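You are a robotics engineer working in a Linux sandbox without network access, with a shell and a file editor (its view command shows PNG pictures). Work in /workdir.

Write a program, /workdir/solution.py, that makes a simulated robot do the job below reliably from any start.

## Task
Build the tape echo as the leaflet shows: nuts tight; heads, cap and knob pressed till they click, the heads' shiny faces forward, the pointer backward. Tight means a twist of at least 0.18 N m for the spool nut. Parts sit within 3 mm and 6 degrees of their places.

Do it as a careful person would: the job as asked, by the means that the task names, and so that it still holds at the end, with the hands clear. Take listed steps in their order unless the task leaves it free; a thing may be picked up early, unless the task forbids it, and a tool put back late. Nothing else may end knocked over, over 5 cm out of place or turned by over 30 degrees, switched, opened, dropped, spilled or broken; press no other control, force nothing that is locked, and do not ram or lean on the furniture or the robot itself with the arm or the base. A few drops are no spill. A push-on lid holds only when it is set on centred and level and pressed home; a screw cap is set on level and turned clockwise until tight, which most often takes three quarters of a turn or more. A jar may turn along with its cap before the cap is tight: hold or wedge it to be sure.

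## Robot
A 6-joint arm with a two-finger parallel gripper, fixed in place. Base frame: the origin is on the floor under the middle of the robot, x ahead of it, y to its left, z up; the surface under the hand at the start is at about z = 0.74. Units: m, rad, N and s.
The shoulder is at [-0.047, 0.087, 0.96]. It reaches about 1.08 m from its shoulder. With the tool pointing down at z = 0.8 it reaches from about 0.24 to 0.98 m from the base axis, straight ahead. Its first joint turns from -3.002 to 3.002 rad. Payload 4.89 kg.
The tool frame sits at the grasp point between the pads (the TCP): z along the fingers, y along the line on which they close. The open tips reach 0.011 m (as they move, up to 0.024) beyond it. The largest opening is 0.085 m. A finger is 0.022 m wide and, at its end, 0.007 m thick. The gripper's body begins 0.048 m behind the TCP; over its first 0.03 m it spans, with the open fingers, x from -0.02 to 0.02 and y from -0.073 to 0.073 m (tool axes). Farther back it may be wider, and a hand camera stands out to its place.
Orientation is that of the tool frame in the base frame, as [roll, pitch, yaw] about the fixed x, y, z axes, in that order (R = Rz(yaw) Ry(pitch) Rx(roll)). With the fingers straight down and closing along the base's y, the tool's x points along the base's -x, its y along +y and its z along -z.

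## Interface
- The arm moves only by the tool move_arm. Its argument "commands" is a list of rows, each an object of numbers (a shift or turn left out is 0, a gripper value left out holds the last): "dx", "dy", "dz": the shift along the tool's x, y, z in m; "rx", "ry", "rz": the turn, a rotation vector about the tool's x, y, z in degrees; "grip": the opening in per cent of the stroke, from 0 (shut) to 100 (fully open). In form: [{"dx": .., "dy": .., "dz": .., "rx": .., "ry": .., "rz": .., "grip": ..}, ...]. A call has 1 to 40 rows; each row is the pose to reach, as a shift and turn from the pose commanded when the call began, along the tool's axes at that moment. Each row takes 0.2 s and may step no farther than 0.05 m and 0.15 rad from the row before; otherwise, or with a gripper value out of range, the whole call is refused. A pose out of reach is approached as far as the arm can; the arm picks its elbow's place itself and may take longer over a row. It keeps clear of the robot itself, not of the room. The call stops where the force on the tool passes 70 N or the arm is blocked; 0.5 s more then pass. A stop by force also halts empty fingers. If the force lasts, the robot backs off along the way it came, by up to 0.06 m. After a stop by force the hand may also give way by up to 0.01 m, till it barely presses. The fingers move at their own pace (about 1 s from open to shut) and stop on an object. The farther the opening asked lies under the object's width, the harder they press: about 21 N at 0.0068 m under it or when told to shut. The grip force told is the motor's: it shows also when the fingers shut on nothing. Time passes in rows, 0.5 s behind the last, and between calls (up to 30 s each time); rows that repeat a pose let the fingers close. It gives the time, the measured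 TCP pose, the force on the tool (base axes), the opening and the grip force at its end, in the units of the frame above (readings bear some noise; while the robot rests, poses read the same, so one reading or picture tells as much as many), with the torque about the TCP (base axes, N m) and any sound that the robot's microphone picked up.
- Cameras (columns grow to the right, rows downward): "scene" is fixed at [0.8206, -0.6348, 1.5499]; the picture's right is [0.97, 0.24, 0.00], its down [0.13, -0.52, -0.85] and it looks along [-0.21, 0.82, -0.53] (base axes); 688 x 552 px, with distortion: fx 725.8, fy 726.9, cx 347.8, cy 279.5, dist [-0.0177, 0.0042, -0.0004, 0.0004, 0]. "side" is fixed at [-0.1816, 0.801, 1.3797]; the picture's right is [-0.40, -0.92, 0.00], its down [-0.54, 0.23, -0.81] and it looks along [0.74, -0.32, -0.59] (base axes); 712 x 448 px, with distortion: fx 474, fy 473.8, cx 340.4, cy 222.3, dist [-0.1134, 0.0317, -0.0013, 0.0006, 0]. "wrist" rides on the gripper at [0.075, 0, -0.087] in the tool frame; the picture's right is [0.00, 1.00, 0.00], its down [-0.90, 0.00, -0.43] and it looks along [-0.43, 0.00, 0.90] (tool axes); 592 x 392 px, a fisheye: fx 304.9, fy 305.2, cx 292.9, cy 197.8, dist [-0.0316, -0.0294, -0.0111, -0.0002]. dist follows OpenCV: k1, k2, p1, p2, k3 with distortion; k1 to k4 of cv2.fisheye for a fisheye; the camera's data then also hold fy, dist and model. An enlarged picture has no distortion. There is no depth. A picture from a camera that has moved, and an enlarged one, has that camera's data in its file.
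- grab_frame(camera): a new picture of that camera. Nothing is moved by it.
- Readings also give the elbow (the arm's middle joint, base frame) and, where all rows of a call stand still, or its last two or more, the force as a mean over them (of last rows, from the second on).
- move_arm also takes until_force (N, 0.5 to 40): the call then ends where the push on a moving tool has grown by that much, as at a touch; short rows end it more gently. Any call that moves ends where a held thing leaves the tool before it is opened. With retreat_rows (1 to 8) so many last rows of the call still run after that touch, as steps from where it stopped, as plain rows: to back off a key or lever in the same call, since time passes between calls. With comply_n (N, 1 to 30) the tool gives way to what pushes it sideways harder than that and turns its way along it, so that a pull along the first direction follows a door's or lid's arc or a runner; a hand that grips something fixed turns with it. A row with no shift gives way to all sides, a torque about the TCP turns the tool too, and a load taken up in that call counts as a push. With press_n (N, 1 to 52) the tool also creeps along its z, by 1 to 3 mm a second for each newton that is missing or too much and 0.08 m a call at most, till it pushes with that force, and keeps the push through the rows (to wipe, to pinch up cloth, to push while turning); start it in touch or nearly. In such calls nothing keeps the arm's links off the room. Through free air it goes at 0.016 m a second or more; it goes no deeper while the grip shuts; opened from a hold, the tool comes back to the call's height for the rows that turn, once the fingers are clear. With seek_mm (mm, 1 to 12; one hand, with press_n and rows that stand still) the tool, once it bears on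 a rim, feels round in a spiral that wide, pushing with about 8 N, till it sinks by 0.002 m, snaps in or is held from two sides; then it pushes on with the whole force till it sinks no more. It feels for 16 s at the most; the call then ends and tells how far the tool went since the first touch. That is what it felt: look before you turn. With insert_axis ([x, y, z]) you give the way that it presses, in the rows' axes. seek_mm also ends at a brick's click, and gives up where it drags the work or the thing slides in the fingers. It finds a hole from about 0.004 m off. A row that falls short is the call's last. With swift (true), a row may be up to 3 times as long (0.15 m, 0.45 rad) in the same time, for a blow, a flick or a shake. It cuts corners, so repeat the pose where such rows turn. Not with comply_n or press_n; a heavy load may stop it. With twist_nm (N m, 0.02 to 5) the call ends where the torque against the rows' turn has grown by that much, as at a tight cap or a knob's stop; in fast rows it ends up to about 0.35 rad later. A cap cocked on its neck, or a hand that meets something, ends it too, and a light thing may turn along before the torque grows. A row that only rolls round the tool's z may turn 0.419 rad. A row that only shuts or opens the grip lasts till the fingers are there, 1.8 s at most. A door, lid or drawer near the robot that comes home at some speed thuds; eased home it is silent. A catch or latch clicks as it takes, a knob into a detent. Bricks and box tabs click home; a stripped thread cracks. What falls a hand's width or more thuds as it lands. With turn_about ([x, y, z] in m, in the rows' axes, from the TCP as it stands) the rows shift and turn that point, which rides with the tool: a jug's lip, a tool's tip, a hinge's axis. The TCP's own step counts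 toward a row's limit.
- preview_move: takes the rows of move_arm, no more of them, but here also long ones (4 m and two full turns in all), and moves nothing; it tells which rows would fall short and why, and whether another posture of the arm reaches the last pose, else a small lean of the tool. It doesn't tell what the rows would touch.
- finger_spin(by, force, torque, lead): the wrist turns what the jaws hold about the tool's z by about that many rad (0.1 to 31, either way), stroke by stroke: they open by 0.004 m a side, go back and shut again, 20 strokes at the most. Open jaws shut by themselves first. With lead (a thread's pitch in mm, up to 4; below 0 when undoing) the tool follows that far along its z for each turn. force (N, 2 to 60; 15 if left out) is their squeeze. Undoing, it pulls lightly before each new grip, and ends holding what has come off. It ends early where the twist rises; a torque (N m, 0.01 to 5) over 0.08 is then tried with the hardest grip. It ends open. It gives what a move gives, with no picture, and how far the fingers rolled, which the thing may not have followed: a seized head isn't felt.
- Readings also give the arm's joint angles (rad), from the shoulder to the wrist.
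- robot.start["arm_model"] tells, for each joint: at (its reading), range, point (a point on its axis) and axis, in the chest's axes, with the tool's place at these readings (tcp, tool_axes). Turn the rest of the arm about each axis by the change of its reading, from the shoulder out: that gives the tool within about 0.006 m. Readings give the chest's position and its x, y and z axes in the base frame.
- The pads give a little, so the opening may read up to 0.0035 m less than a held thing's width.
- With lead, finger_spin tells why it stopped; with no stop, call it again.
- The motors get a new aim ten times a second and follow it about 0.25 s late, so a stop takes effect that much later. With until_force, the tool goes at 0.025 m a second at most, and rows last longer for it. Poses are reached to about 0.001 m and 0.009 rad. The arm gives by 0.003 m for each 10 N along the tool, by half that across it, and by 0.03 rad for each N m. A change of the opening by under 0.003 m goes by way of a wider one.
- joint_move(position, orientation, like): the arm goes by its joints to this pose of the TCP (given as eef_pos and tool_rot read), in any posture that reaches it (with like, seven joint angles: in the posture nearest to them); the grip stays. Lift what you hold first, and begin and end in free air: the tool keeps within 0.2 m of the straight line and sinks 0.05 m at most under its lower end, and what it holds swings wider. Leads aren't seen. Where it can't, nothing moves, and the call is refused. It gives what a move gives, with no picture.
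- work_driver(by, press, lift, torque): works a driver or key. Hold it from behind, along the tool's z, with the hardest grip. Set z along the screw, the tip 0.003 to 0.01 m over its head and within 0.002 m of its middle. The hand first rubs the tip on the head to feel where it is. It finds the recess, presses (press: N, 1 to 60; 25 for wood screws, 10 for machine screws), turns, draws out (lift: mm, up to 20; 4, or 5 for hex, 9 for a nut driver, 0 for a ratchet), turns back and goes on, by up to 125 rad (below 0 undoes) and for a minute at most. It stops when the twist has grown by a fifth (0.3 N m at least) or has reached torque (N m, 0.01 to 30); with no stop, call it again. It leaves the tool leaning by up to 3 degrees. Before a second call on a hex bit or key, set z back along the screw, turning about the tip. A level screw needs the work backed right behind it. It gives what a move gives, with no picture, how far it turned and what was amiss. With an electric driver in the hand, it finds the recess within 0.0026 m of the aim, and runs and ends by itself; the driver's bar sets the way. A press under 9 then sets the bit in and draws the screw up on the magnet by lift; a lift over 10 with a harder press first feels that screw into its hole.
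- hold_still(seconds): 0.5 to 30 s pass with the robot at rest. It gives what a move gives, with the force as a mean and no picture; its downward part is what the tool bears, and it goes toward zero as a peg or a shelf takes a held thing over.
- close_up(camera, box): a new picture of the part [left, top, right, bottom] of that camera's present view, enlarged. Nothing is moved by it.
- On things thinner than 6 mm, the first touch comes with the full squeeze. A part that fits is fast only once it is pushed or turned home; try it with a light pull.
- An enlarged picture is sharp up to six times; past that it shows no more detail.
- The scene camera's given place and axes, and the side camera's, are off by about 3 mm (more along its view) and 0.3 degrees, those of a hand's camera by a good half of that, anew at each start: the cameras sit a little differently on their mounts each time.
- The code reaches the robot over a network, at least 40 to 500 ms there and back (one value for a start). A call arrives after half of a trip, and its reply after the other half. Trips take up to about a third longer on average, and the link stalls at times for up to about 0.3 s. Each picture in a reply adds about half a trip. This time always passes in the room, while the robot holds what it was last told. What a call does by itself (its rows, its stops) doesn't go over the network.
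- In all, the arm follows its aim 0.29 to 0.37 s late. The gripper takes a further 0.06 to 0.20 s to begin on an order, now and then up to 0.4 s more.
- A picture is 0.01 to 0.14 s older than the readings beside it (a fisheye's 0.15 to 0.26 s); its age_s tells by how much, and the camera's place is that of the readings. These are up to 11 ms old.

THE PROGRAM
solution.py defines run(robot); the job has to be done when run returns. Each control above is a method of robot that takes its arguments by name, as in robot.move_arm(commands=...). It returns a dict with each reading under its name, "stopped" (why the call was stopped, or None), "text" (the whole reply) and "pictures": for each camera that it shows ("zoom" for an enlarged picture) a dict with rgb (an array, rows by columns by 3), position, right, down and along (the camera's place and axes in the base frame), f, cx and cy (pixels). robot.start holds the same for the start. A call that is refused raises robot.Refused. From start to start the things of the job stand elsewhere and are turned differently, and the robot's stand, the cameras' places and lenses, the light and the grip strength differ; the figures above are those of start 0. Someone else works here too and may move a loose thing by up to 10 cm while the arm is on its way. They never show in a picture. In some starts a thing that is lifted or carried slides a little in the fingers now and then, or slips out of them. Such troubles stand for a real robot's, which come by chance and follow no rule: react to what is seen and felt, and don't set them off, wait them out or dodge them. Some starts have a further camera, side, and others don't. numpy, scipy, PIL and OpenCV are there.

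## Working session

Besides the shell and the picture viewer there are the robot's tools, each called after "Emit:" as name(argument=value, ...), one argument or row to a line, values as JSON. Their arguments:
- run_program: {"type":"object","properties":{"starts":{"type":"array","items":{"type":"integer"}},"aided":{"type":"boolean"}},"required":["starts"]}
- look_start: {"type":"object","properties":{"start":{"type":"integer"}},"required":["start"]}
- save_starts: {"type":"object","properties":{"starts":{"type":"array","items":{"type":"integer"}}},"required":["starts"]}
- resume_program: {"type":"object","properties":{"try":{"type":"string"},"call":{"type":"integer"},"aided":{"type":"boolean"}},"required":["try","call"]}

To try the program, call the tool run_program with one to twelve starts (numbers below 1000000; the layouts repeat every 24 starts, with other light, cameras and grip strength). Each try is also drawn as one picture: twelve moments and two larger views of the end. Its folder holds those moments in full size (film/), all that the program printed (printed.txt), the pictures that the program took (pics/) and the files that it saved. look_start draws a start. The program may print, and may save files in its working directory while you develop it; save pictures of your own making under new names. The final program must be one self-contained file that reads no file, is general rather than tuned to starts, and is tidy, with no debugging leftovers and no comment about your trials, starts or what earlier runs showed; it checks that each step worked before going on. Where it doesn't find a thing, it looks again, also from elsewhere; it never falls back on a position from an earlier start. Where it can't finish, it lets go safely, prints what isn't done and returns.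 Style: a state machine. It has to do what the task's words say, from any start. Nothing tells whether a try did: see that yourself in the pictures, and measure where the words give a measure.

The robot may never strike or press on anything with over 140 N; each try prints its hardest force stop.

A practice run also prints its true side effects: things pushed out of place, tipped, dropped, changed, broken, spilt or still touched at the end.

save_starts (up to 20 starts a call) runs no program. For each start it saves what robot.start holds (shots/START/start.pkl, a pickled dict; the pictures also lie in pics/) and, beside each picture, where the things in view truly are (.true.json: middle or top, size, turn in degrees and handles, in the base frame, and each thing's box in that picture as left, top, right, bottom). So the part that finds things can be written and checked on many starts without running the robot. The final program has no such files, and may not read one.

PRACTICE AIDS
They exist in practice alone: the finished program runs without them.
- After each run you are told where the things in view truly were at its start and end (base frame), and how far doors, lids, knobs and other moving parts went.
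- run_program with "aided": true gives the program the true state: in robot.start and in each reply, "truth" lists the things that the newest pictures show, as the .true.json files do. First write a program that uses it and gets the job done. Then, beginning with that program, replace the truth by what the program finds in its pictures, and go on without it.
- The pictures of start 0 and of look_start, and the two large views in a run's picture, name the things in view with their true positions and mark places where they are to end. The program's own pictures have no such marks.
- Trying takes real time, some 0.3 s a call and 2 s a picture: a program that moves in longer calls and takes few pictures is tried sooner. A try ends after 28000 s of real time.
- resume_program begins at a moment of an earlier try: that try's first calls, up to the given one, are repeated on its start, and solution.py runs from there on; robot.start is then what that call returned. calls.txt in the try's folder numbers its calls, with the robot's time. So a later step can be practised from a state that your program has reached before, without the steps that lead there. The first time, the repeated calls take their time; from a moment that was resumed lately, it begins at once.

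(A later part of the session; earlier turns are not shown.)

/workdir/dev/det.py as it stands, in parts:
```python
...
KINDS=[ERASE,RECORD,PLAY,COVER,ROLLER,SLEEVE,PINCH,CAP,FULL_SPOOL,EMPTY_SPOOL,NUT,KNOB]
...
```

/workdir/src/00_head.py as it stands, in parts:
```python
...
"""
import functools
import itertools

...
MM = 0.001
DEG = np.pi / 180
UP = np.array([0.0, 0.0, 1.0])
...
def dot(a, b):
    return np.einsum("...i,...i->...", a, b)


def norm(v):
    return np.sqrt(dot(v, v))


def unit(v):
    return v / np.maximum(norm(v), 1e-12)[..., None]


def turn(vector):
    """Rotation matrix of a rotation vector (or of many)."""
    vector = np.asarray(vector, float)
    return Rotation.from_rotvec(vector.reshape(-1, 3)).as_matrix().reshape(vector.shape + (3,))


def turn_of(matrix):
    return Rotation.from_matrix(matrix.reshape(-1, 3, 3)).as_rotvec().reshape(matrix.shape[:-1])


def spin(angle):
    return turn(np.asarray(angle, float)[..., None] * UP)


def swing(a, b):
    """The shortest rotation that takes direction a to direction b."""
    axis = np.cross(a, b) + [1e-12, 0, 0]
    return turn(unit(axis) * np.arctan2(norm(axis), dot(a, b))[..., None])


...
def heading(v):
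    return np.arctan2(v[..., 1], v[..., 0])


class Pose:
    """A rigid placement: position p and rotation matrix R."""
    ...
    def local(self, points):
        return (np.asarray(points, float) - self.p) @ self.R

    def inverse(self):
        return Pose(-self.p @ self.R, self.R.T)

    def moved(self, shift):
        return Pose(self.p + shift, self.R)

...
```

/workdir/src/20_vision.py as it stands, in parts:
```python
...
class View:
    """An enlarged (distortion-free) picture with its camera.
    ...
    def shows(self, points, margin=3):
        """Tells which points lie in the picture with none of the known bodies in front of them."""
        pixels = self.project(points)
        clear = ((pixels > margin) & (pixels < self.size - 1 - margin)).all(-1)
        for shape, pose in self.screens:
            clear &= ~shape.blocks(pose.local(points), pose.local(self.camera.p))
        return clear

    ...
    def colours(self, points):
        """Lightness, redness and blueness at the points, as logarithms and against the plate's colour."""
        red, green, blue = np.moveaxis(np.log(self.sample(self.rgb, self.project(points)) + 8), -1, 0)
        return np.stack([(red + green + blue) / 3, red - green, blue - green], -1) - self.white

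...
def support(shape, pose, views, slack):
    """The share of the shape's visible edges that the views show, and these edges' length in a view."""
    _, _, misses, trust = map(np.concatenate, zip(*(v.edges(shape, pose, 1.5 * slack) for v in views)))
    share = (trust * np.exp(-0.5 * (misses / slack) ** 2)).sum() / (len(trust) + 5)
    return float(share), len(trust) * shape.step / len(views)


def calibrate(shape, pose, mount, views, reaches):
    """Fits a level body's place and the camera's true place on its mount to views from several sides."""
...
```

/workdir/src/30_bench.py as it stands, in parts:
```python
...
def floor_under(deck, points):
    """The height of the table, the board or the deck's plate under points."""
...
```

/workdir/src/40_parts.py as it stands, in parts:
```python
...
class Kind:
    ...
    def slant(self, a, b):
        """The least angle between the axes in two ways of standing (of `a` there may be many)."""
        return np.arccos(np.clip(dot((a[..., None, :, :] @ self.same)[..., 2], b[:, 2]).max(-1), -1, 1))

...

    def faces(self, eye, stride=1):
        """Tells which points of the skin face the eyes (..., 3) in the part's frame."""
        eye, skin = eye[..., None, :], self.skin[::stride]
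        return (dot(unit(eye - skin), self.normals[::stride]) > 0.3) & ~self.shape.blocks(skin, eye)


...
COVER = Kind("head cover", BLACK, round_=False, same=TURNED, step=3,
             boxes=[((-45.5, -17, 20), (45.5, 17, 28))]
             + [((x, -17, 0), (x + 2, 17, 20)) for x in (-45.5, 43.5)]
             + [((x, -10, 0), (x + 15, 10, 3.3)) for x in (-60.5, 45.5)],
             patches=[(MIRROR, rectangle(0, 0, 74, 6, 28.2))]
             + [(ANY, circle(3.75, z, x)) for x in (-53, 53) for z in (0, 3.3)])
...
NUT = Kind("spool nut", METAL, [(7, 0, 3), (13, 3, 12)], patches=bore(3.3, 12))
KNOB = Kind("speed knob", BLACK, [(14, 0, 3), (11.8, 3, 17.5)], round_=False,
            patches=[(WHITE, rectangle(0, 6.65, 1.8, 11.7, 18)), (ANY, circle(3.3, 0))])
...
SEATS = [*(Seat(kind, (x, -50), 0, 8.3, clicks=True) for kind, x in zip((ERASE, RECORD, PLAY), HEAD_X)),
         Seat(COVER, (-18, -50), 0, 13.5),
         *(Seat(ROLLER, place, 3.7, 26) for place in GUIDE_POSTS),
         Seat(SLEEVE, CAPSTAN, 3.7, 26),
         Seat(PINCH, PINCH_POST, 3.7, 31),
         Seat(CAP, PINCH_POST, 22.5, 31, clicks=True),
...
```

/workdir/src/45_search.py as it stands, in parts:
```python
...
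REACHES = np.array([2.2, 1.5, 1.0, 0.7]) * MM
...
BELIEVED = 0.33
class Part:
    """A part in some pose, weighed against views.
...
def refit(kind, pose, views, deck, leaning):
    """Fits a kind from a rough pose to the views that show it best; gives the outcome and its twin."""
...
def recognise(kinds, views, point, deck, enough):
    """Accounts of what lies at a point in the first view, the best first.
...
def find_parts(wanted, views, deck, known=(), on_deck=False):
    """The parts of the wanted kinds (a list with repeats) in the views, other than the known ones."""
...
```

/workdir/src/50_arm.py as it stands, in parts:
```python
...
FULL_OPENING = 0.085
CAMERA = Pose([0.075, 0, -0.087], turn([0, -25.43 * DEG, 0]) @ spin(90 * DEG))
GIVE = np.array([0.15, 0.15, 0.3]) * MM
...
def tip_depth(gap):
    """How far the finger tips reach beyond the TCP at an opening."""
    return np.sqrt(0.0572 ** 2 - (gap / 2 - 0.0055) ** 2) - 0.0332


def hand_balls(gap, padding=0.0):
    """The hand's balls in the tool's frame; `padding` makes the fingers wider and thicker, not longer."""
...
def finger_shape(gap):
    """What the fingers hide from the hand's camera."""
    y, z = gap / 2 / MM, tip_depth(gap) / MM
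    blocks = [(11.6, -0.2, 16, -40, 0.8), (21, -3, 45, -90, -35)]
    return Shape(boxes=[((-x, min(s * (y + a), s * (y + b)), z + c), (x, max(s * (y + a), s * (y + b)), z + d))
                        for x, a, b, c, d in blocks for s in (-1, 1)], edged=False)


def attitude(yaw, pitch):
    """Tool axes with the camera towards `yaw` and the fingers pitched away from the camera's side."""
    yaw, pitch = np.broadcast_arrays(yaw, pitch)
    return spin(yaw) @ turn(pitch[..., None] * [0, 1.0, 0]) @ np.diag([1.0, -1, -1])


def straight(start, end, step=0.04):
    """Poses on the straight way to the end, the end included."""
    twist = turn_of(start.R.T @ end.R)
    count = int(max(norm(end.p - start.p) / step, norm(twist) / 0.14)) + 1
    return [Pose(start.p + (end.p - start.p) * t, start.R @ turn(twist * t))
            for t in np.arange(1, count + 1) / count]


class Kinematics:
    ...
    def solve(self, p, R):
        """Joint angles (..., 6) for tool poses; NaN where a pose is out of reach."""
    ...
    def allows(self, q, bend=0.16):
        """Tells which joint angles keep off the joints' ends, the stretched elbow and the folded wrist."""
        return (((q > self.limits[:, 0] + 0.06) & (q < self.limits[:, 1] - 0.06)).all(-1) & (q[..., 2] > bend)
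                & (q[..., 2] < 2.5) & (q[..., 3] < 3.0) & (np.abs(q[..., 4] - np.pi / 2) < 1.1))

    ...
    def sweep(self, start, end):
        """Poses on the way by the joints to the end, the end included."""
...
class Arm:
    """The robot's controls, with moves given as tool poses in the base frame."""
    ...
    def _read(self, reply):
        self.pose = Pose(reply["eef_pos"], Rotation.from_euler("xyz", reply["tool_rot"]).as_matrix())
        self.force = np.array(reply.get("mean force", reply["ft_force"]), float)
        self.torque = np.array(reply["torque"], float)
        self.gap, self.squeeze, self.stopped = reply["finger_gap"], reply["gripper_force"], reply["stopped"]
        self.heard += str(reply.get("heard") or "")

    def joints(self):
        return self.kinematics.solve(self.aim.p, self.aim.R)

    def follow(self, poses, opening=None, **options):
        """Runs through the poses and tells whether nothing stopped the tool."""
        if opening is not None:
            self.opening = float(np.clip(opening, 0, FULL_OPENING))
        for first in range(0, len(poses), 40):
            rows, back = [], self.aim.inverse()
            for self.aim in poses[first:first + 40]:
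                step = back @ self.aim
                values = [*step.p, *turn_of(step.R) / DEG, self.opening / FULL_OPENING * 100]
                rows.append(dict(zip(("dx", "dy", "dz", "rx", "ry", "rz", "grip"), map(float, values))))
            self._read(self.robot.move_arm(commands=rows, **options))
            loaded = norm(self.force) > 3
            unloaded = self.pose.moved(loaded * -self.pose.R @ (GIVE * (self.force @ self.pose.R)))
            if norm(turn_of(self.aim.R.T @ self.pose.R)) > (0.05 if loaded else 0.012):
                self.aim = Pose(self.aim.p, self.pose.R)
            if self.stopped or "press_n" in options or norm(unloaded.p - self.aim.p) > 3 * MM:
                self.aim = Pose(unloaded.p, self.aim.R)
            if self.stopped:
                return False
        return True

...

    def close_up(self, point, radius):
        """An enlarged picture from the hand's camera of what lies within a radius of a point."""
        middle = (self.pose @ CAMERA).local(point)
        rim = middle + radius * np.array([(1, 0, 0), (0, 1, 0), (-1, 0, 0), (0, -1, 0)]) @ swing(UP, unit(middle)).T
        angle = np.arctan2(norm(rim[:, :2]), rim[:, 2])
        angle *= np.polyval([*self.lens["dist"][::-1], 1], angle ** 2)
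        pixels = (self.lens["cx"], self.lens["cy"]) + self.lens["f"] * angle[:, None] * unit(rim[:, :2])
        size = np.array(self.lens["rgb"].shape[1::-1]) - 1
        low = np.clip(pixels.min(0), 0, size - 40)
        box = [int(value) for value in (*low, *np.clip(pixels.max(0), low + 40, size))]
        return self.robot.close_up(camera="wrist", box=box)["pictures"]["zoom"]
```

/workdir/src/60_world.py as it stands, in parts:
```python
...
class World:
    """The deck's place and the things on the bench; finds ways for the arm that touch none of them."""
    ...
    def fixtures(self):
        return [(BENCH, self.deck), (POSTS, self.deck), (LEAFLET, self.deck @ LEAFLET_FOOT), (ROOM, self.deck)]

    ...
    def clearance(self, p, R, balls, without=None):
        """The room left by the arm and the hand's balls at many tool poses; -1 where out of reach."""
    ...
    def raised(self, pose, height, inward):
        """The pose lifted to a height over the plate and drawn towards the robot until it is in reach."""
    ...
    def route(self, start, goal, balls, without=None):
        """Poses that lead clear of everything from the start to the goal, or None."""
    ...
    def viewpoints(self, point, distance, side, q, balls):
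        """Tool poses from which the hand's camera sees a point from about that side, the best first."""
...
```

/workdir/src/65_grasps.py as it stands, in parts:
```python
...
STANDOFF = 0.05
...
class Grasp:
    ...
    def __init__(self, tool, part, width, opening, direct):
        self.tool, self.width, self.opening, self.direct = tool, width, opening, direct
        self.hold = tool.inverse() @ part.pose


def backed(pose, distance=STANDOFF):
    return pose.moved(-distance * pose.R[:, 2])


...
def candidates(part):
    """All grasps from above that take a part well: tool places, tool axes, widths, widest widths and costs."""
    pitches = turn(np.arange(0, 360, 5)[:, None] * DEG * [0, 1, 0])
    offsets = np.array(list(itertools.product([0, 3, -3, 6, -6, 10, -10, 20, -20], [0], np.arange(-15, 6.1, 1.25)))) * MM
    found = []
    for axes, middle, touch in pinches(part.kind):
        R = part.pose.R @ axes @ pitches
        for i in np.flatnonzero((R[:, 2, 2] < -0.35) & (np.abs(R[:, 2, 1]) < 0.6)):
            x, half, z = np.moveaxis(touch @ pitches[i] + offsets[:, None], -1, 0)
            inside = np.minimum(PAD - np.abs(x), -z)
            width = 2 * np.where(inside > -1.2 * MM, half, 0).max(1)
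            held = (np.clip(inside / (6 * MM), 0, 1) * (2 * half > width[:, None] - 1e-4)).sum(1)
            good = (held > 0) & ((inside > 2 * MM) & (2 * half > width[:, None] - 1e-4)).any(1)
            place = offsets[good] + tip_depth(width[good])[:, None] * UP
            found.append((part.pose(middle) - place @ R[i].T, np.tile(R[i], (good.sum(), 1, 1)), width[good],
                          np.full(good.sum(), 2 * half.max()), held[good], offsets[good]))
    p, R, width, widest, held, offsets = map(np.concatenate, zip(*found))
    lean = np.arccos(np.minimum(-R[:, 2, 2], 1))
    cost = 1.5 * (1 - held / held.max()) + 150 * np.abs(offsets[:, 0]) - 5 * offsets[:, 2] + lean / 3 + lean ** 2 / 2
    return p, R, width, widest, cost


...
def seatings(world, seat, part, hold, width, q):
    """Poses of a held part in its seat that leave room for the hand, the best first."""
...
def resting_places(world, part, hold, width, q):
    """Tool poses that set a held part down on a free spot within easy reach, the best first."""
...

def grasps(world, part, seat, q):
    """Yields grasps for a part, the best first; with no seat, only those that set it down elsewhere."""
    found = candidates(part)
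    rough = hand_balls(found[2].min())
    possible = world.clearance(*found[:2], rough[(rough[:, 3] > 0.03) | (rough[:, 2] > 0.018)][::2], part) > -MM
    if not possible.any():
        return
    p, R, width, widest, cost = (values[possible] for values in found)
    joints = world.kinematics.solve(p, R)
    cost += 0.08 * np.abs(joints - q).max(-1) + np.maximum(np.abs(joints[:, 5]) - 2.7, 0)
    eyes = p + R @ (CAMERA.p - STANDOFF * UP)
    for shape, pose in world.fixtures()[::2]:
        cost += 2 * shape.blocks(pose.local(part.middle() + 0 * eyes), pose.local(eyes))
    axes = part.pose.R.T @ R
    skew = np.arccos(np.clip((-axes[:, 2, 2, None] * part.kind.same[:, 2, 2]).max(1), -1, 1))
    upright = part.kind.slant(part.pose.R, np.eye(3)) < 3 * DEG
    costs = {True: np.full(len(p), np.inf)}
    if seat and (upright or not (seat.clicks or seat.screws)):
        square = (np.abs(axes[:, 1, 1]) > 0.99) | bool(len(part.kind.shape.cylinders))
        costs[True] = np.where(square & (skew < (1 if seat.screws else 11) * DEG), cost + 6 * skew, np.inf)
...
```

View /workdir/runs/016_start0/film.png

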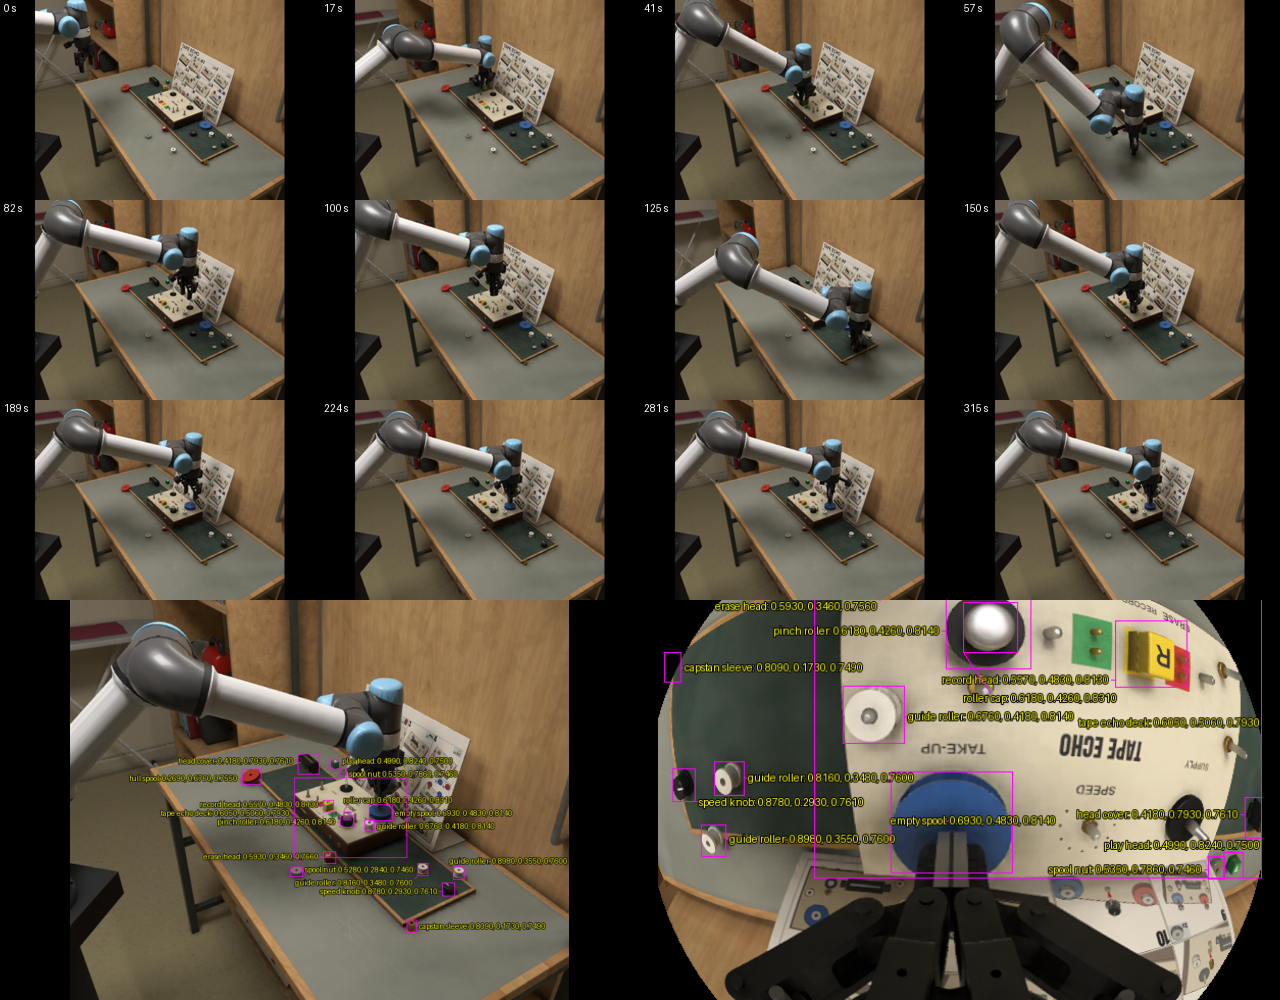

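```bash
cd /workdir && python3 - <<'E'
s=open('src/00_head.py').read()
s=s.replace("import functools\n","import collections\nimport enum\nimport functools\n")
open('src/00_head.py','w').write(s)

s=open('src/50_arm.py').read()
old=s[s.index("    def follow(self"):s.index("    def close_up(self")]
new='''    def follow(self, poses, opening=None, rest=0, **options):
        """Runs through the poses, rests for some rows and tells whether nothing stopped the tool.

        The fingers narrow before the way and widen after it.
        """
        old = self.opening
        new = old if opening is None else float(np.clip(opening, 0, FULL_OPENING))
        steps = [(self.aim, new)] * (new < old) + [(pose, min(old, new)) for pose in poses]
        steps += [([self.aim, *poses][-1], new)] * max(rest, new > old)
        for first in range(0, len(steps), 40):
            rows = []
            for pose, gap in steps[first:first + 40]:
                step = self.aim.inverse() @ pose
                values = np.round([*step.p, *turn_of(step.R) / DEG, gap / FULL_OPENING * 100], 6)
                rows.append(dict(zip(("dx", "dy", "dz", "rx", "ry", "rz", "grip"), map(float, values))))
            self._read(self.robot.move_arm(commands=rows, **options))
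            self.opening = gap
            self._track(pose, "press_n" in options)
            if self.stopped:
                return False
        return True

    def _track(self, aim, crept=False):
        """Keeps `aim`, the pose that the next rows start from, in step with what the robot did."""
        loaded = norm(self.force) > 3
        commanded = self.pose.p - loaded * self.pose.R @ (GIVE * (self.force @ self.pose.R))
        turned = norm(turn_of(aim.R.T @ self.pose.R)) > (0.05 if loaded else 0.012)
        shifted = self.stopped or crept or norm(commanded - aim.p) > 3 * MM
        self.aim = Pose(commanded if shifted else aim.p, self.pose.R if turned else aim.R)

    def move(self, goal, step=0.04, **options):
        return self.follow(straight(self.aim, goal, step), **options)

    def grip(self, opening):
        self.follow([], opening)

    def roll(self, angle, step=0.41, **options):
        """Turns the tool about its own axis and tells whether nothing stopped it."""
        count = int(abs(angle) / step) + 1
        rows = [{"rz": float(angle / DEG * (i + 1) / count)} for i in range(count)]
        self._read(self.robot.move_arm(commands=rows, **options))
        self._track(self.aim @ Pose(R=spin(angle)))
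        return not self.stopped

    def press(self, force, **options):
        """Pushes with a force, then takes the load off again."""
        self.follow([], rest=8, press_n=force, **options)
        self.relax()

    def relax(self):
        if norm(self.force) > 3:
            self.move(Pose(self.pose.p, self.aim.R))

    def settle(self, goal, slack):
        """Corrects the tool's place until it lies within the slack (for each base axis) of the goal."""
        for _ in range(3):
            miss = goal.p - self.pose.p
            if (np.abs(miss) <= slack).all():
                break
            self.aim = Pose(goal.p - 0.8 * miss, self.aim.R)
            self.move(goal)

'''
s=s.replace(old,new)
open('src/50_arm.py','w').write(s)

s=open('src/65_grasps.py').read()
s=s.replace('''def grasps(world, part, seat, q):
    """Yields grasps for a part, the best first; with no seat, only those that set it down elsewhere."""''','''def grasps(world, part, seat, q, failed=()):
    """Yields grasps for a part, the best first; with no seat, only those that set it down elsewhere.

    Grasps like the `failed` ones come late.
    """''')
s=s.replace('''    eyes = p + R @ (CAMERA.p - STANDOFF * UP)
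''','''    for grasp in failed:
        cost += 1.5 * (np.abs(R[:, :, 1] @ grasp.tool.R[:, 1]) > 0.9) * (R[:, :, 2] @ grasp.tool.R[:, 2] > 0.97)
    eyes = p + R @ (CAMERA.p - STANDOFF * UP)
''')
s=s.replace('''    offsets = np.array(list(itertools.product([0, 3, -3, 6, -6, 10, -10, 20, -20], [0], np.arange(-15, 6.1, 1.25)))) * MM
''','''    across, along = [0, 3, -3, 6, -6, 10, -10, 20, -20], np.arange(-15, 6.1, 1.25)
    offsets = np.array(list(itertools.product(across, [0], along))) * MM
''')
s=s.replace('''        self.tool, self.width, self.opening, self.direct = tool, width, opening, direct
''','''        self.tool, self.width, self.opening, self.direct = tool, width, opening, direct
''')
open('src/65_grasps.py','w').write(s)

s=open('src/45_search.py').read()
s+='''

def in_hand(kind, tool, hold, view):
    """A held part as a view shows it; `hold` is where it lay in the tool's frame, before it may have slid."""
    pose = tool @ hold
    pose = Pose(pose(kind.shape.middle), pose.R)
    stiff = np.array([0.3, 100, 0.3, 100, 1, 0.3 if kind is KNOB else 100])

    def settled(start, stiff):
        start = Pose(start.p - start.R @ kind.shape.middle, start.R)
        return Part(kind, fit(kind.shape, start, [view], np.r_[3 * MM, REACHES], stiff, tool.R), [view])

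    kept = settled(pose, stiff + (0, 0, 60, 0, 30, 0))
    slid = max((settled(Pose(pose.p + tool.R @ (x * MM, 0, z * MM), turn(pitch * DEG * tool.R[:, 1]) @ pose.R), stiff)
                for x, z, pitch in itertools.product((-4, 0, 4), (-4, 0, 4, 8), (-14, 0, 14))),
               key=lambda part: part.score)
    return slid if slid.score > 1.15 * kept.score else kept


def on_post(seat, deck, views):
    """The seat's part as views show it on its post, at any height."""
    kind, home = seat.kind, deck @ seat.place
    starts = [home.moved(rise * UP) @ twin for rise in np.arange(0, seat.entry + 3 * MM, 3 * MM)
              for twin in (Pose(), kind.twin) if twin]
    stiff = np.array([40, 40, 0.3, 60, 60, 0.3])
    return max((Part(kind, fit(kind.shape, start, views, np.r_[3 * MM, REACHES], stiff), views) for start in starts),
               key=lambda part: part.score)
'''
open('src/45_search.py','w').write(s)
E
cat > src/70_job.py <<'E'


# ---------------------------------------------------------------- the job

# Looks at the deck's marks from all sides: (x, y) in mm, radius, distance and side.
DECK_LOOKS = [((-40, -30), 0.11, 0.27, (-0.7, 0, 1)), ((-40, -55), 0.06, 0.17, (-0.4, -0.4, 1)),
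              ((-18, -50), 0.10, 0.25, (0, -1, 1)), ((0, -55), 0.06, 0.17, (0.5, -0.2, 1)),
              ((20, -30), 0.13, 0.30, (0.5, 0.1, 1))]
ROUND_THE_DECK = [(210, -40), (220, 110), (390, 120), (390, -40), (340, -190), (170, -190), (0, -180),
                  (-170, -190), (-340, -190), (-370, -40), (-370, 120), (-220, 110), (-210, -40)]
ELSEWHERE = [(-60, 0), (60, 0), *((x, -300) for x in range(-510, 511, 170)),
             *((x, y) for x in (-520, 520) for y in (-140, 0, 140))]
HOVER = 45 * MM
THREAD_PITCH, THREAD_LENGTH, TIGHT_TWIST = 1.0 * MM, 7 * MM, 0.24
MOST_VISITS = 12

State = enum.Enum("State", "FIND_DECK SURVEY CHOOSE SEARCH INSPECT PICK SET_DOWN CARRY INSERT SCREW PUSH CHECK "
                           "REVIEW RECOVER LET_GO END")


class Halted(Exception):
    """A move through free air was cut short, or there is no way for it."""


class Job:
    """The state machine. Each state is the method of its name and returns the next state."""

    def __init__(self, robot):
        self.robot, self.arm, self.world = robot, Arm(robot), None
        self.mount, self.white = Pose(), np.zeros(3)
        self.todo, self.fitted = list(SEATS), {}
        self.visits = collections.Counter()
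        self.seat = self.part = self.grasp = self.hold = self.seated = self.last_seen = None
        self.failed, self.rejected, self.fast = [], [], False

    def run(self):
        state = State.FIND_DECK
        while state is not State.END:
            self.visits[self.seat, state] += 1
            if self.visits[self.seat, state] > MOST_VISITS:
                state = State.LET_GO
            try:
                state = getattr(self, state.name.lower())()
            except (Halted, self.robot.Refused):
                state = State.END if state is State.LET_GO else State.RECOVER
        for seat in self.todo:
            print("Not done:", seat.name)

    # ------------------------------------------------------------ moving and looking

    def balls(self, opening=FULL_OPENING):
        """The hand and what it holds."""
        balls = hand_balls(min(self.arm.gap, opening))
        if self.hold is None:
            return balls
        points = self.hold(self.part.kind.shape.points[::4])
        return np.vstack([balls, np.c_[points, np.zeros(len(points))]])

    def travel(self, goals, opening=None):
        """Goes to the first of the tool poses to which a way leads; gives its number, or None."""
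        carried = None if self.hold is None else self.part
        for number, goal in enumerate(itertools.islice(goals, 10)):
            way = self.world.route(self.arm.aim, goal, self.balls(opening or FULL_OPENING), carried)
            if way:
                if not self.arm.follow(way, opening, rest=3):
                    raise Halted
                return number
        return None

    def withdraw(self, distance=STANDOFF, **options):
        """Takes the hand straight up or back along its fingers, whichever leaves more room."""
        aim, carried = self.arm.aim, None if self.hold is None else self.part
        ways = [unit(share * UP - (1 - share) * aim.R[:, 2]) for share in (1, 0.5, 0)]
        steps = np.linspace(0.1, 1, 10)[:, None] * distance
        rooms = [self.world.clearance(aim.p + steps * way, np.tile(aim.R, (len(steps), 1, 1)), self.balls(), carried)
                 for way in ways]
        best = np.argmax([min(room.min(), 3 * MM) + 0.01 * np.minimum(room, 3 * MM).mean() for room in rooms])
        if not self.arm.move(aim.moved(distance * ways[best]), 0.01, **options):
            raise Halted

    def picture(self, point, radius, subject=None):
        """A view from where the camera is; all that is known to stand in its way is left out, but the subject."""
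        view = View(self.arm.close_up(point, radius), self.mount, self.white)
        view.screens = [*self.world.fixtures()[:3], (finger_shape(self.arm.gap), self.arm.pose),
                        *((part.kind.shape, part.pose) for part in self.world.fitted if part is not subject)]
        return view

    def look(self, point, radius, distance, side, subject=None):
        """A list with the view of a point from a side (in the deck's frame); empty if the arm can't get there."""
        world = self.world
        goals = world.viewpoints(point, distance, world.deck.R @ side, self.arm.joints(), hand_balls(FULL_OPENING))
        return [] if self.travel(goals, FULL_OPENING) is None else [self.picture(point, radius, subject)]

    def far_views(self):
        """Yields whole pictures of the fixed cameras, then of the hand's camera as it turns on the spot."""
        def whole(camera):
            height, width = self.robot.start["pictures"][camera]["rgb"].shape[:2]
            return View(self.robot.close_up(camera=camera, box=[0, 0, width - 1, height - 1])["pictures"]["zoom"])

        yield from map(whole, [camera for camera in self.robot.start["pictures"] if camera != "wrist"])
        kinematics = self.arm.kinematics
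        for R in attitude(np.arange(0, 360, 45) * DEG, 30 * DEG):
            if kinematics.allows(kinematics.solve(self.arm.aim.p, R)):
                self.arm.follow(kinematics.sweep(self.arm.aim, Pose(self.arm.aim.p, R)), rest=3)
                yield whole("wrist")

    def take_stock(self, views, on_deck=False):
        """Adds parts in the views that are not yet known, or not known to lie there, to the loose ones."""
        world = self.world
        decoys = [part for part in self.rejected if sum(map(part.overlaps, self.rejected)) > 1]
        wanted = [seat.kind for seat in self.todo]
        for part in find_parts(wanted, views, world.deck, world.loose + world.fitted + decoys, on_deck):
            missing = sum(other.kind is part.kind for other in world.loose) < wanted.count(part.kind)
            solid = POSTS.distance(world.deck.local(part.pose(part.kind.hull))).min() > -2 * MM
            if solid and (missing or part.score > 0.5):
                world.loose.append(part)

    def measure_hold(self):
        """Brings the hold up to date with a picture and tells whether it is about what it was."""
        kind, tool, old = self.part.kind, self.arm.pose, self.hold
        view = self.picture(tool(old(kind.shape.middle)), kind.shape.radius + 14 * MM)
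        seen = in_hand(kind, tool, old, view)
        if seen.score > 0.2:
            self.hold = tool.inverse() @ seen.pose
        return norm(self.hold.p - old.p) < 3 * MM and kind.slant(self.hold.R, old.R) < 4 * DEG

    def holding(self):
        return self.hold is not None and self.arm.gap > self.arm.opening + 2.5 * MM

    def release(self, gap):
        self.arm.relax()
        self.part.pose, self.hold = self.arm.pose @ self.hold, None
        self.arm.grip(self.grasp.width + 2 * gap)

    def forget(self, place):
        """Drops the part in hand from the list of loose ones; it was last seen at a place."""
        self.world.loose = [part for part in self.world.loose if part is not self.part]
        self.last_seen = place

    def rise(self):
        """The height of the held part over its seat."""
        middle = self.part.kind.shape.middle
        return (self.arm.pose(self.hold(middle)) - self.seated(middle))[2]

    def over_seat(self, height, gap):
        """Upright tool poses on the seat's axis with the finger tips at a height over it, the roomiest first."""
        world = self.world
        R = world.deck.R @ attitude(np.arange(0, 360, 10) * DEG, 0.0)
        p = np.tile(world.deck(self.seat.place.p) + (height + tip_depth(gap)) * UP, (len(R), 1))
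        room = world.clearance(p, R, hand_balls(gap, 2 * MM))
        effort = np.abs(world.kinematics.solve(p, R) - self.arm.joints()).max(-1)
        return [Pose(p[i], R[i]) for i in np.argsort(0.1 * effort - 100 * np.minimum(room, 6 * MM)) if room[i] > -0.5]

    # ------------------------------------------------------------ the states

    def find_deck(self):
        """Finds the deck, and from its marks the true place and the colours of the hand's camera."""
        deck = next(filter(None, map(find_deck, self.far_views())), None)
        if deck is None:
            return State.LET_GO
        world = self.world = World(self.arm.kinematics, deck)
        views = self.look(world.at(-10, -10, 0), 0.16, 0.36, (0, -0.3, 1))
        world.deck = next(filter(None, map(find_deck, views)), deck)
        for place, radius, distance, side in DECK_LOOKS:
            views += self.look(world.at(*place, 0), radius, distance, side)
        if len(views) < 3:
            return State.FIND_DECK
        for view in views:
            view.screens = view.screens[3:]
        reaches = np.array([5, 4, 3, 2, 1.2, 0.8, 0.6, 0.5]) * MM
        world.deck, mount = calibrate(DECK_MARKS, world.deck, self.mount, views, reaches)
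        if support(DECK_MARKS, world.deck, views, 0.8 * MM)[0] < 0.3:
            return State.FIND_DECK
        plate = np.array([world.at(x, y, 0) for x in range(-120, 121, 8) for y in range(-80, 81, 8)])
        self.white = np.median(np.vstack([view.colours(plate)[view.shows(plate)] for view in views]), 0)
        self.mount, self.last_seen = mount, world.deck.p
        return State.SURVEY

    def survey(self):
        views = [view for place in ROUND_THE_DECK for view in self.look(self.world.at(*place, BOARD_Z), 0.135, 0.36, UP)]
        self.take_stock(views)
        return State.CHOOSE

    def choose(self):
        """Takes up the leaflet's next step."""
        if not self.todo:
            return State.REVIEW
        if self.seat is not self.todo[0]:
            self.seat, self.failed, self.rejected = self.todo[0], [], []
        parts = [part for part in self.world.loose if part.kind is self.seat.kind]
        if not parts:
            return State.SEARCH
        self.part = min(parts, key=lambda part: norm(part.middle() - self.world.deck.p))
        return State.INSPECT

    def search(self):
        """Looks for a missing part where it was last seen, then all over the bench, then from other sides."""
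        world = self.world
        points = np.array([self.last_seen] + [world.at(*place, 0) for place in ROUND_THE_DECK + ELSEWHERE])
        points[:, 2] = floor_under(world.deck, points)
        points = points[np.argsort(norm((points - self.last_seen)[:, :2]))]
        for side in ((0, 0, 1), (0.6, -0.5, 1), (-0.6, -0.5, 1)):
            for point in points:
                self.take_stock(self.look(point, 0.135, 0.34, side), on_deck=True)
                if any(part.kind is self.seat.kind for part in world.loose):
                    return State.CHOOSE
            self.rejected = []
        return State.LET_GO

    def inspect(self):
        """Looks closely at the part, from more sides as long as it isn't clear how it lies."""
        part, kind, deck = self.part, self.part.kind, self.world.deck
        first = heading(deck.local(self.world.kinematics.base) - deck.local(part.pose.p))
        views, best = [], None
        for angle, slope in ((0, 0.55), (2.1, 0.9), (-2.1, 0.9)):
            side = (slope * np.cos(first + angle), slope * np.sin(first + angle), 1)
            views = self.look(part.middle(), kind.shape.radius + 22 * MM, 0.19, side) + views
            if not views:
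                continue
            found = recognise([kind], views, part.middle(), deck, 0.8)
            found += refit(kind, part.pose, views, deck, kind.leans(part.pose.R))
            best = max(found, key=lambda other: other.weight, default=None)
            if best is None or best.score < 0.15:
                break
            rival = max([0] + [other.weight for other in found if kind.angle(other.pose.R, best.pose.R) > 20 * DEG])
            plain = kind.slant(best.pose.R, np.eye(3)) < 3 * DEG and kind is not COVER
            if best.score > 0.5 and best.weight > 1.08 * rival and (plain or len(views) > 1):
                break
        lost = best is None or best.score < BELIEVED
        if lost:
            self.forget(part.middle())
            self.rejected.append(part)
        else:
            part.pose = best.pose
        self.take_stock([self.picture(part.middle(), 0.1)])
        return State.CHOOSE if lost else State.PICK

    def pick(self):
        """Comes to the part, makes sure that it is still there, and takes it."""
        arm, world, part, kind = self.arm, self.world, self.part, self.part.kind
        seat = self.seat if kind is self.seat.kind else None
        for grasp in itertools.islice(grasps(world, part, seat, arm.joints(), self.failed), 12):
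            if self.travel([backed(grasp.tool)], grasp.opening) is not None:
                break
        else:
            others = [other for other in world.loose if other is not part]
            self.part = min(others, key=lambda other: norm(other.middle() - part.middle()), default=part)
            return State.INSPECT
        leaning = kind.leans(part.pose.R)
        view = self.picture(part.middle(), kind.shape.radius + 18 * MM)
        fresh = refit(kind, part.pose, [view], world.deck, leaning)
        if view.shows(part.pose(kind.hull[::20])).mean() > 0.5 and not (fresh and fresh[0].score > 0.2):
            return State.INSPECT
        shift = (fresh[0].middle() - part.middle()) * (1, 1, 0) if fresh and not leaning else np.zeros(3)
        part.pose, goal = part.pose.moved(shift), grasp.tool.moved(shift)
        if norm(shift) > 2.5 * MM:
            return State.PICK
        arm.settle(backed(goal), 0.9 * MM)
        if arm.follow(straight(arm.aim, backed(goal, 12 * MM), 5 * MM) + straight(backed(goal, 12 * MM), goal, 3 * MM),
                      until_force=7):
            arm.settle(goal, 1.2 * MM)
        arm.relax()
        miss = goal.local(arm.pose.p)
        if norm(miss) < 3.5 * MM:
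            arm.grip(grasp.width - 9 * MM)
            if grasp.width - 3.5 * MM < arm.gap < grasp.opening - 2.5 * MM:
                self.grasp, self.hold = grasp, grasp.hold.moved(-miss * (1, 0, 1))
                self.withdraw()
                return State.CARRY if grasp.direct else State.SET_DOWN
            arm.grip(grasp.opening)
        self.failed.append(grasp)
        arm.move(backed(goal), 0.01)
        return State.INSPECT

    def set_down(self):
        """Stands the held part on a free spot, where it can be taken anew."""
        arm, world, part = self.arm, self.world, self.part
        places = resting_places(world, part, self.hold, self.grasp.width, arm.joints())
        number = self.travel(place.moved(25 * MM * UP) for place in places)
        if number is None or not self.holding():
            raise Halted
        if not self.measure_hold() and self.visits[self.seat, State.SET_DOWN] % 2:
            return State.SET_DOWN
        place = places[number]
        hull = place(self.hold(part.kind.hull))
        place = place.moved((floor_under(world.deck, hull) - hull[:, 2]).max() * UP)
        arm.move(place.moved(-3 * MM * UP), 2 * MM, until_force=5)
        if not self.holding():
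            raise Halted
        if arm.pose.p[2] > place.p[2] + 7 * MM:
            world.loose.append(Part(part.kind, place @ self.hold))
            self.withdraw()
            return State.SET_DOWN
        self.release(6 * MM)
        arm.move(backed(arm.aim), 0.01)
        return State.INSPECT if part.kind is self.seat.kind else State.CHOOSE

    def carry(self):
        """Brings the part over its post and sees how it lies in the fingers."""
        poses = seatings(self.world, self.seat, self.part, self.hold, self.grasp.width, self.arm.joints())
        lift = (HOVER - self.seat.place.p[2]) * UP
        steep = abs(self.hold.R[2, 2]) < np.cos(20 * DEG) or self.visits[self.seat, State.CARRY] % 4 == 0
        number = None if steep else self.travel((pose @ self.hold.inverse()).moved(lift) for pose in poses)
        if not self.holding():
            raise Halted
        if number is None:
            return State.SET_DOWN
        self.seated = poses[number]
        return State.INSERT if self.measure_hold() else State.CARRY

    def insert(self):
        """Lowers the part over its post, feeling for the hole if it must, and presses it home."""
        arm, seat = self.arm, self.seat
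        goal = self.seated @ self.hold.inverse()
        above = goal.moved((seat.entry + 4 * MM) * UP)
        low = seat.entry - 3 * MM if seat.screws else 3 * MM
        arm.heard, smooth = "", True
        if arm.move(above, 5 * MM, until_force=7):
            arm.settle(above, np.array([0.5, 0.5, 1.5]) * MM)
        for _ in range(3):
            arm.move(goal.moved(-3 * MM * UP), 2 * MM, until_force=8)
            if not self.holding():
                raise Halted
            if self.rise() < low:
                break
            smooth = False
            if self.rise() > seat.entry - 2.5 * MM:
                arm.press(10, seek_mm=4, insert_axis=(-UP @ arm.aim.R).tolist())
            else:
                arm.press(10)
            goal = Pose((*arm.pose.p[:2], goal.p[2]), goal.R)
        if not smooth:
            arm.follow([], rest=2)
            self.measure_hold()
        if self.rise() > low:
            self.withdraw(seat.entry + 12 * MM - self.rise())
            return State.CARRY
        for force in (14, 22):
            if seat.clicks and "snap" not in arm.heard:
                arm.press(force)
        self.fast = not (seat.clicks or seat.screws) or "snap" in arm.heard
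        self.release(4 * MM)
        self.forget(self.part.middle())
        if seat.screws:
            return State.SCREW
        self.withdraw(opening=FULL_OPENING, rest=3)
        return State.CHECK

    def screw(self):
        """Runs the nut down stroke by stroke, and tightens it."""
        arm, world = self.arm, self.world
        width = 2 * NUT.shape.cylinders[:, 0].max()
        lowest = world.deck(self.seat.place.p) + (4 * MM + tip_depth(width)) * UP
        rise = min(THREAD_LENGTH, (self.part.pose.p - world.deck(self.seat.place.p))[2])
        upright = swing(arm.aim.R[:, 2], -UP) @ arm.aim.R
        arm.move(Pose(lowest + rise * UP, upright), 3 * MM, until_force=7)
        for _ in range(12):
            arm.roll(-2.9 - arm.joints()[5])
            arm.settle(Pose(lowest + max(rise, 0) * UP, arm.aim.R), np.array([0.8, 0.8, 1.5]) * MM)
            arm.grip(0)
            if abs(arm.gap - width) > 3.5 * MM:
                break
            free = arm.roll(5.8, twist_nm=0.12)
            if not free:
                break
            arm.grip(width + 8 * MM)
            rise -= THREAD_PITCH * 5.8 / (2 * np.pi)
        self.fast = self.tighten(width)
        arm.grip(width + 8 * MM)
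        self.withdraw(opening=FULL_OPENING, rest=3)
        return State.CHECK

    def tighten(self, width):
        return True

    def push(self):
        """Pushes the part down with the finger tips, astride its post."""
        arm, seat = self.arm, self.seat
        gap = 0.0 if seat.clicks else 9 * MM
        poses = self.over_seat(seat.kind.shape.bounds[1][2], gap)
        number = self.travel((pose.moved((seat.entry + 15 * MM) * UP) for pose in poses), gap + 1e-6)
        if number is None:
            raise Halted
        arm.move(poses[number].moved(-3 * MM * UP), 2 * MM, until_force=8)
        arm.press(35 if seat.clicks else 12)
        self.fast = True
        self.withdraw(opening=FULL_OPENING, rest=3)
        return State.CHECK

    def check(self):
        """Looks whether the part sits in its place, from another side too if it seems not to."""
        world, seat, kind = self.world, self.seat, self.seat.kind
        home = world.deck @ seat.place
        middle, radius = home(kind.shape.middle), kind.shape.radius + 20 * MM
        views = [self.picture(middle, radius)]
        for side in ((0.5, -0.6, 1), (-0.5, -0.6, 1), None):
            seen = on_post(seat, world.deck, views)
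            rise, angle = (seen.pose.p - home.p)[2], kind.angle(seen.pose.R, home.R)
            placed = seen.score > 0.3 and abs(rise) < 1.8 * MM and angle < 4 * DEG
            if placed or side is None:
                break
            views += self.look(middle, radius, 0.19, side)
        if placed and self.fast:
            self.fitted[seat] = Part(kind, home)
            self.todo.remove(seat)
            world.fitted = list(self.fitted.values())
            world.loose = [part for part in world.loose if any(part.kind is other.kind for other in self.todo)]
            return State.CHOOSE
        if seen.score < 0.3:
            self.last_seen = middle
            return State.CHOOSE
        self.part = seen
        if angle < 4 * DEG and rise < seat.entry - 2 * MM and not seat.screws and self.visits[seat, State.PUSH] < 2:
            return State.PUSH
        world.loose.append(seen)
        return State.PICK

    def review(self):
        """Leaves the hand clear of the finished deck."""
        self.look(self.world.at(0, 0, 10), 0.16, 0.36, (0, -0.5, 1))
        return State.END

    def recover(self):
        """Gets the hand free after a stop, and sees whether it has lost its part."""
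        arm = self.arm
        arm.follow([], rest=2)
        if self.world is None or self.last_seen is None:
            return State.FIND_DECK
        dropped = self.hold is not None and not self.holding()
        if dropped:
            self.forget(arm.pose(self.hold.p))
            self.hold, self.fast = None, False
        if self.world.clearance(arm.aim.p[None], arm.aim.R[None], self.balls())[0] < 0.02:
            self.withdraw(0.03, until_force=15)
        if self.hold is not None:
            return State.CARRY if self.grasp.direct else State.SET_DOWN
        return State.SURVEY if self.seat is None else State.CHOOSE

    def let_go(self):
        """Gives up: stands down what the hand holds, and takes the hand away."""
        for _ in range(3):
            if self.holding():
                self.set_down()
        if self.world is not None:
            self.travel([self.world.raised(self.arm.aim, 0.2, 0.05)])
        return State.END


def run(robot):
    Job(robot).run()
E
python3 - <<'E'
s=open('/workdir/src/40_parts.py').read()
s=s.replace('''    def faces(self, eye, stride=1):''','''    def leans(self, R):
        """Tells whether a way of standing is none of those on level ground."""
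        return dot(self.rests[:, 2], R[2]).max() < np.cos(3 * DEG) and not self._rolls(R)

    def _rolls(self, R):
        return len(self.shape.cylinders) and abs(R[2, 2]) < np.sin(3 * DEG)

    def faces(self, eye, stride=1):''')
open('/workdir/src/40_parts.py','w').write(s)
E
cat > /tmp/t.py <<'E'
exec(open('/workdir/dev/det.py').read())
for k in KINDS: print(k.name,len(k.rests),np.unique(k.rests[:,2].round(2),axis=0).tolist(),[bool(k.leans(turn([a*DEG,0,0]))) for a in (0,7,30,90,180)])
E
python3 /tmp/t.py
```

```text
erase head 216 [[-1.0, 0.0, 0.0], [0.0, -1.0, 0.0], [0.0, 0.0, -1.0], [0.0, 0.0, 1.0], [0.0, 1.0, 0.0], [1.0, 0.0, 0.0]] [False, True, True, False, False]
record head 216 [[-1.0, 0.0, 0.0], [0.0, -1.0, 0.0], [0.0, 0.0, -1.0], [0.0, 0.0, 1.0], [0.0, 1.0, 0.0], [1.0, 0.0, 0.0]] [False, True, True, False, False]
play head 216 [[-1.0, 0.0, 0.0], [0.0, -1.0, 0.0], [0.0, 0.0, -1.0], [0.0, 0.0, 1.0], [0.0, 1.0, 0.0], [1.0, 0.0, 0.0]] [False, True, True, False, False]
head cover 72 [[0.0, 0.0, -1.0], [0.0, 0.0, 1.0], [0.0, 1.0, 0.0]] [False, True, True, False, False]
guide roller 19 [[0.0, 0.0, 1.0], [1.0, 0.0, 0.0]] [False, True, True, False, True]
capstan sleeve 19 [[0.0, 0.0, 1.0], [1.0, 0.0, 0.0]] [False, True, True, False, True]
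pinch roller 19 [[0.0, 0.0, 1.0], [1.0, 0.0, 0.0]] [False, True, True, False, True]
roller cap 38 [[0.0, 0.0, -1.0], [0.0, 0.0, 1.0], [1.0, 0.0, 0.0]] [False, True, True, False, False]
full spool 1 [[0.0, 0.0, 1.0]] [False, True, True, False, True]
empty spool 1 [[0.0, 0.0, 1.0]] [False, True, True, False, True]
spool nut 38 [[0.0, 0.0, -1.0], [0.0, 0.0, 1.0], [1.0, 0.0, 0.0]] [False, True, True, False, False]
speed knob 216 [[-1.0, 0.0, 0.0], [0.0, -1.0, 0.0], [0.0, 0.0, -1.0], [0.0, 0.0, 1.0], [0.0, 1.0, 0.0], [1.0, 0.0, 0.0]] [False, True, True, False, False]
```

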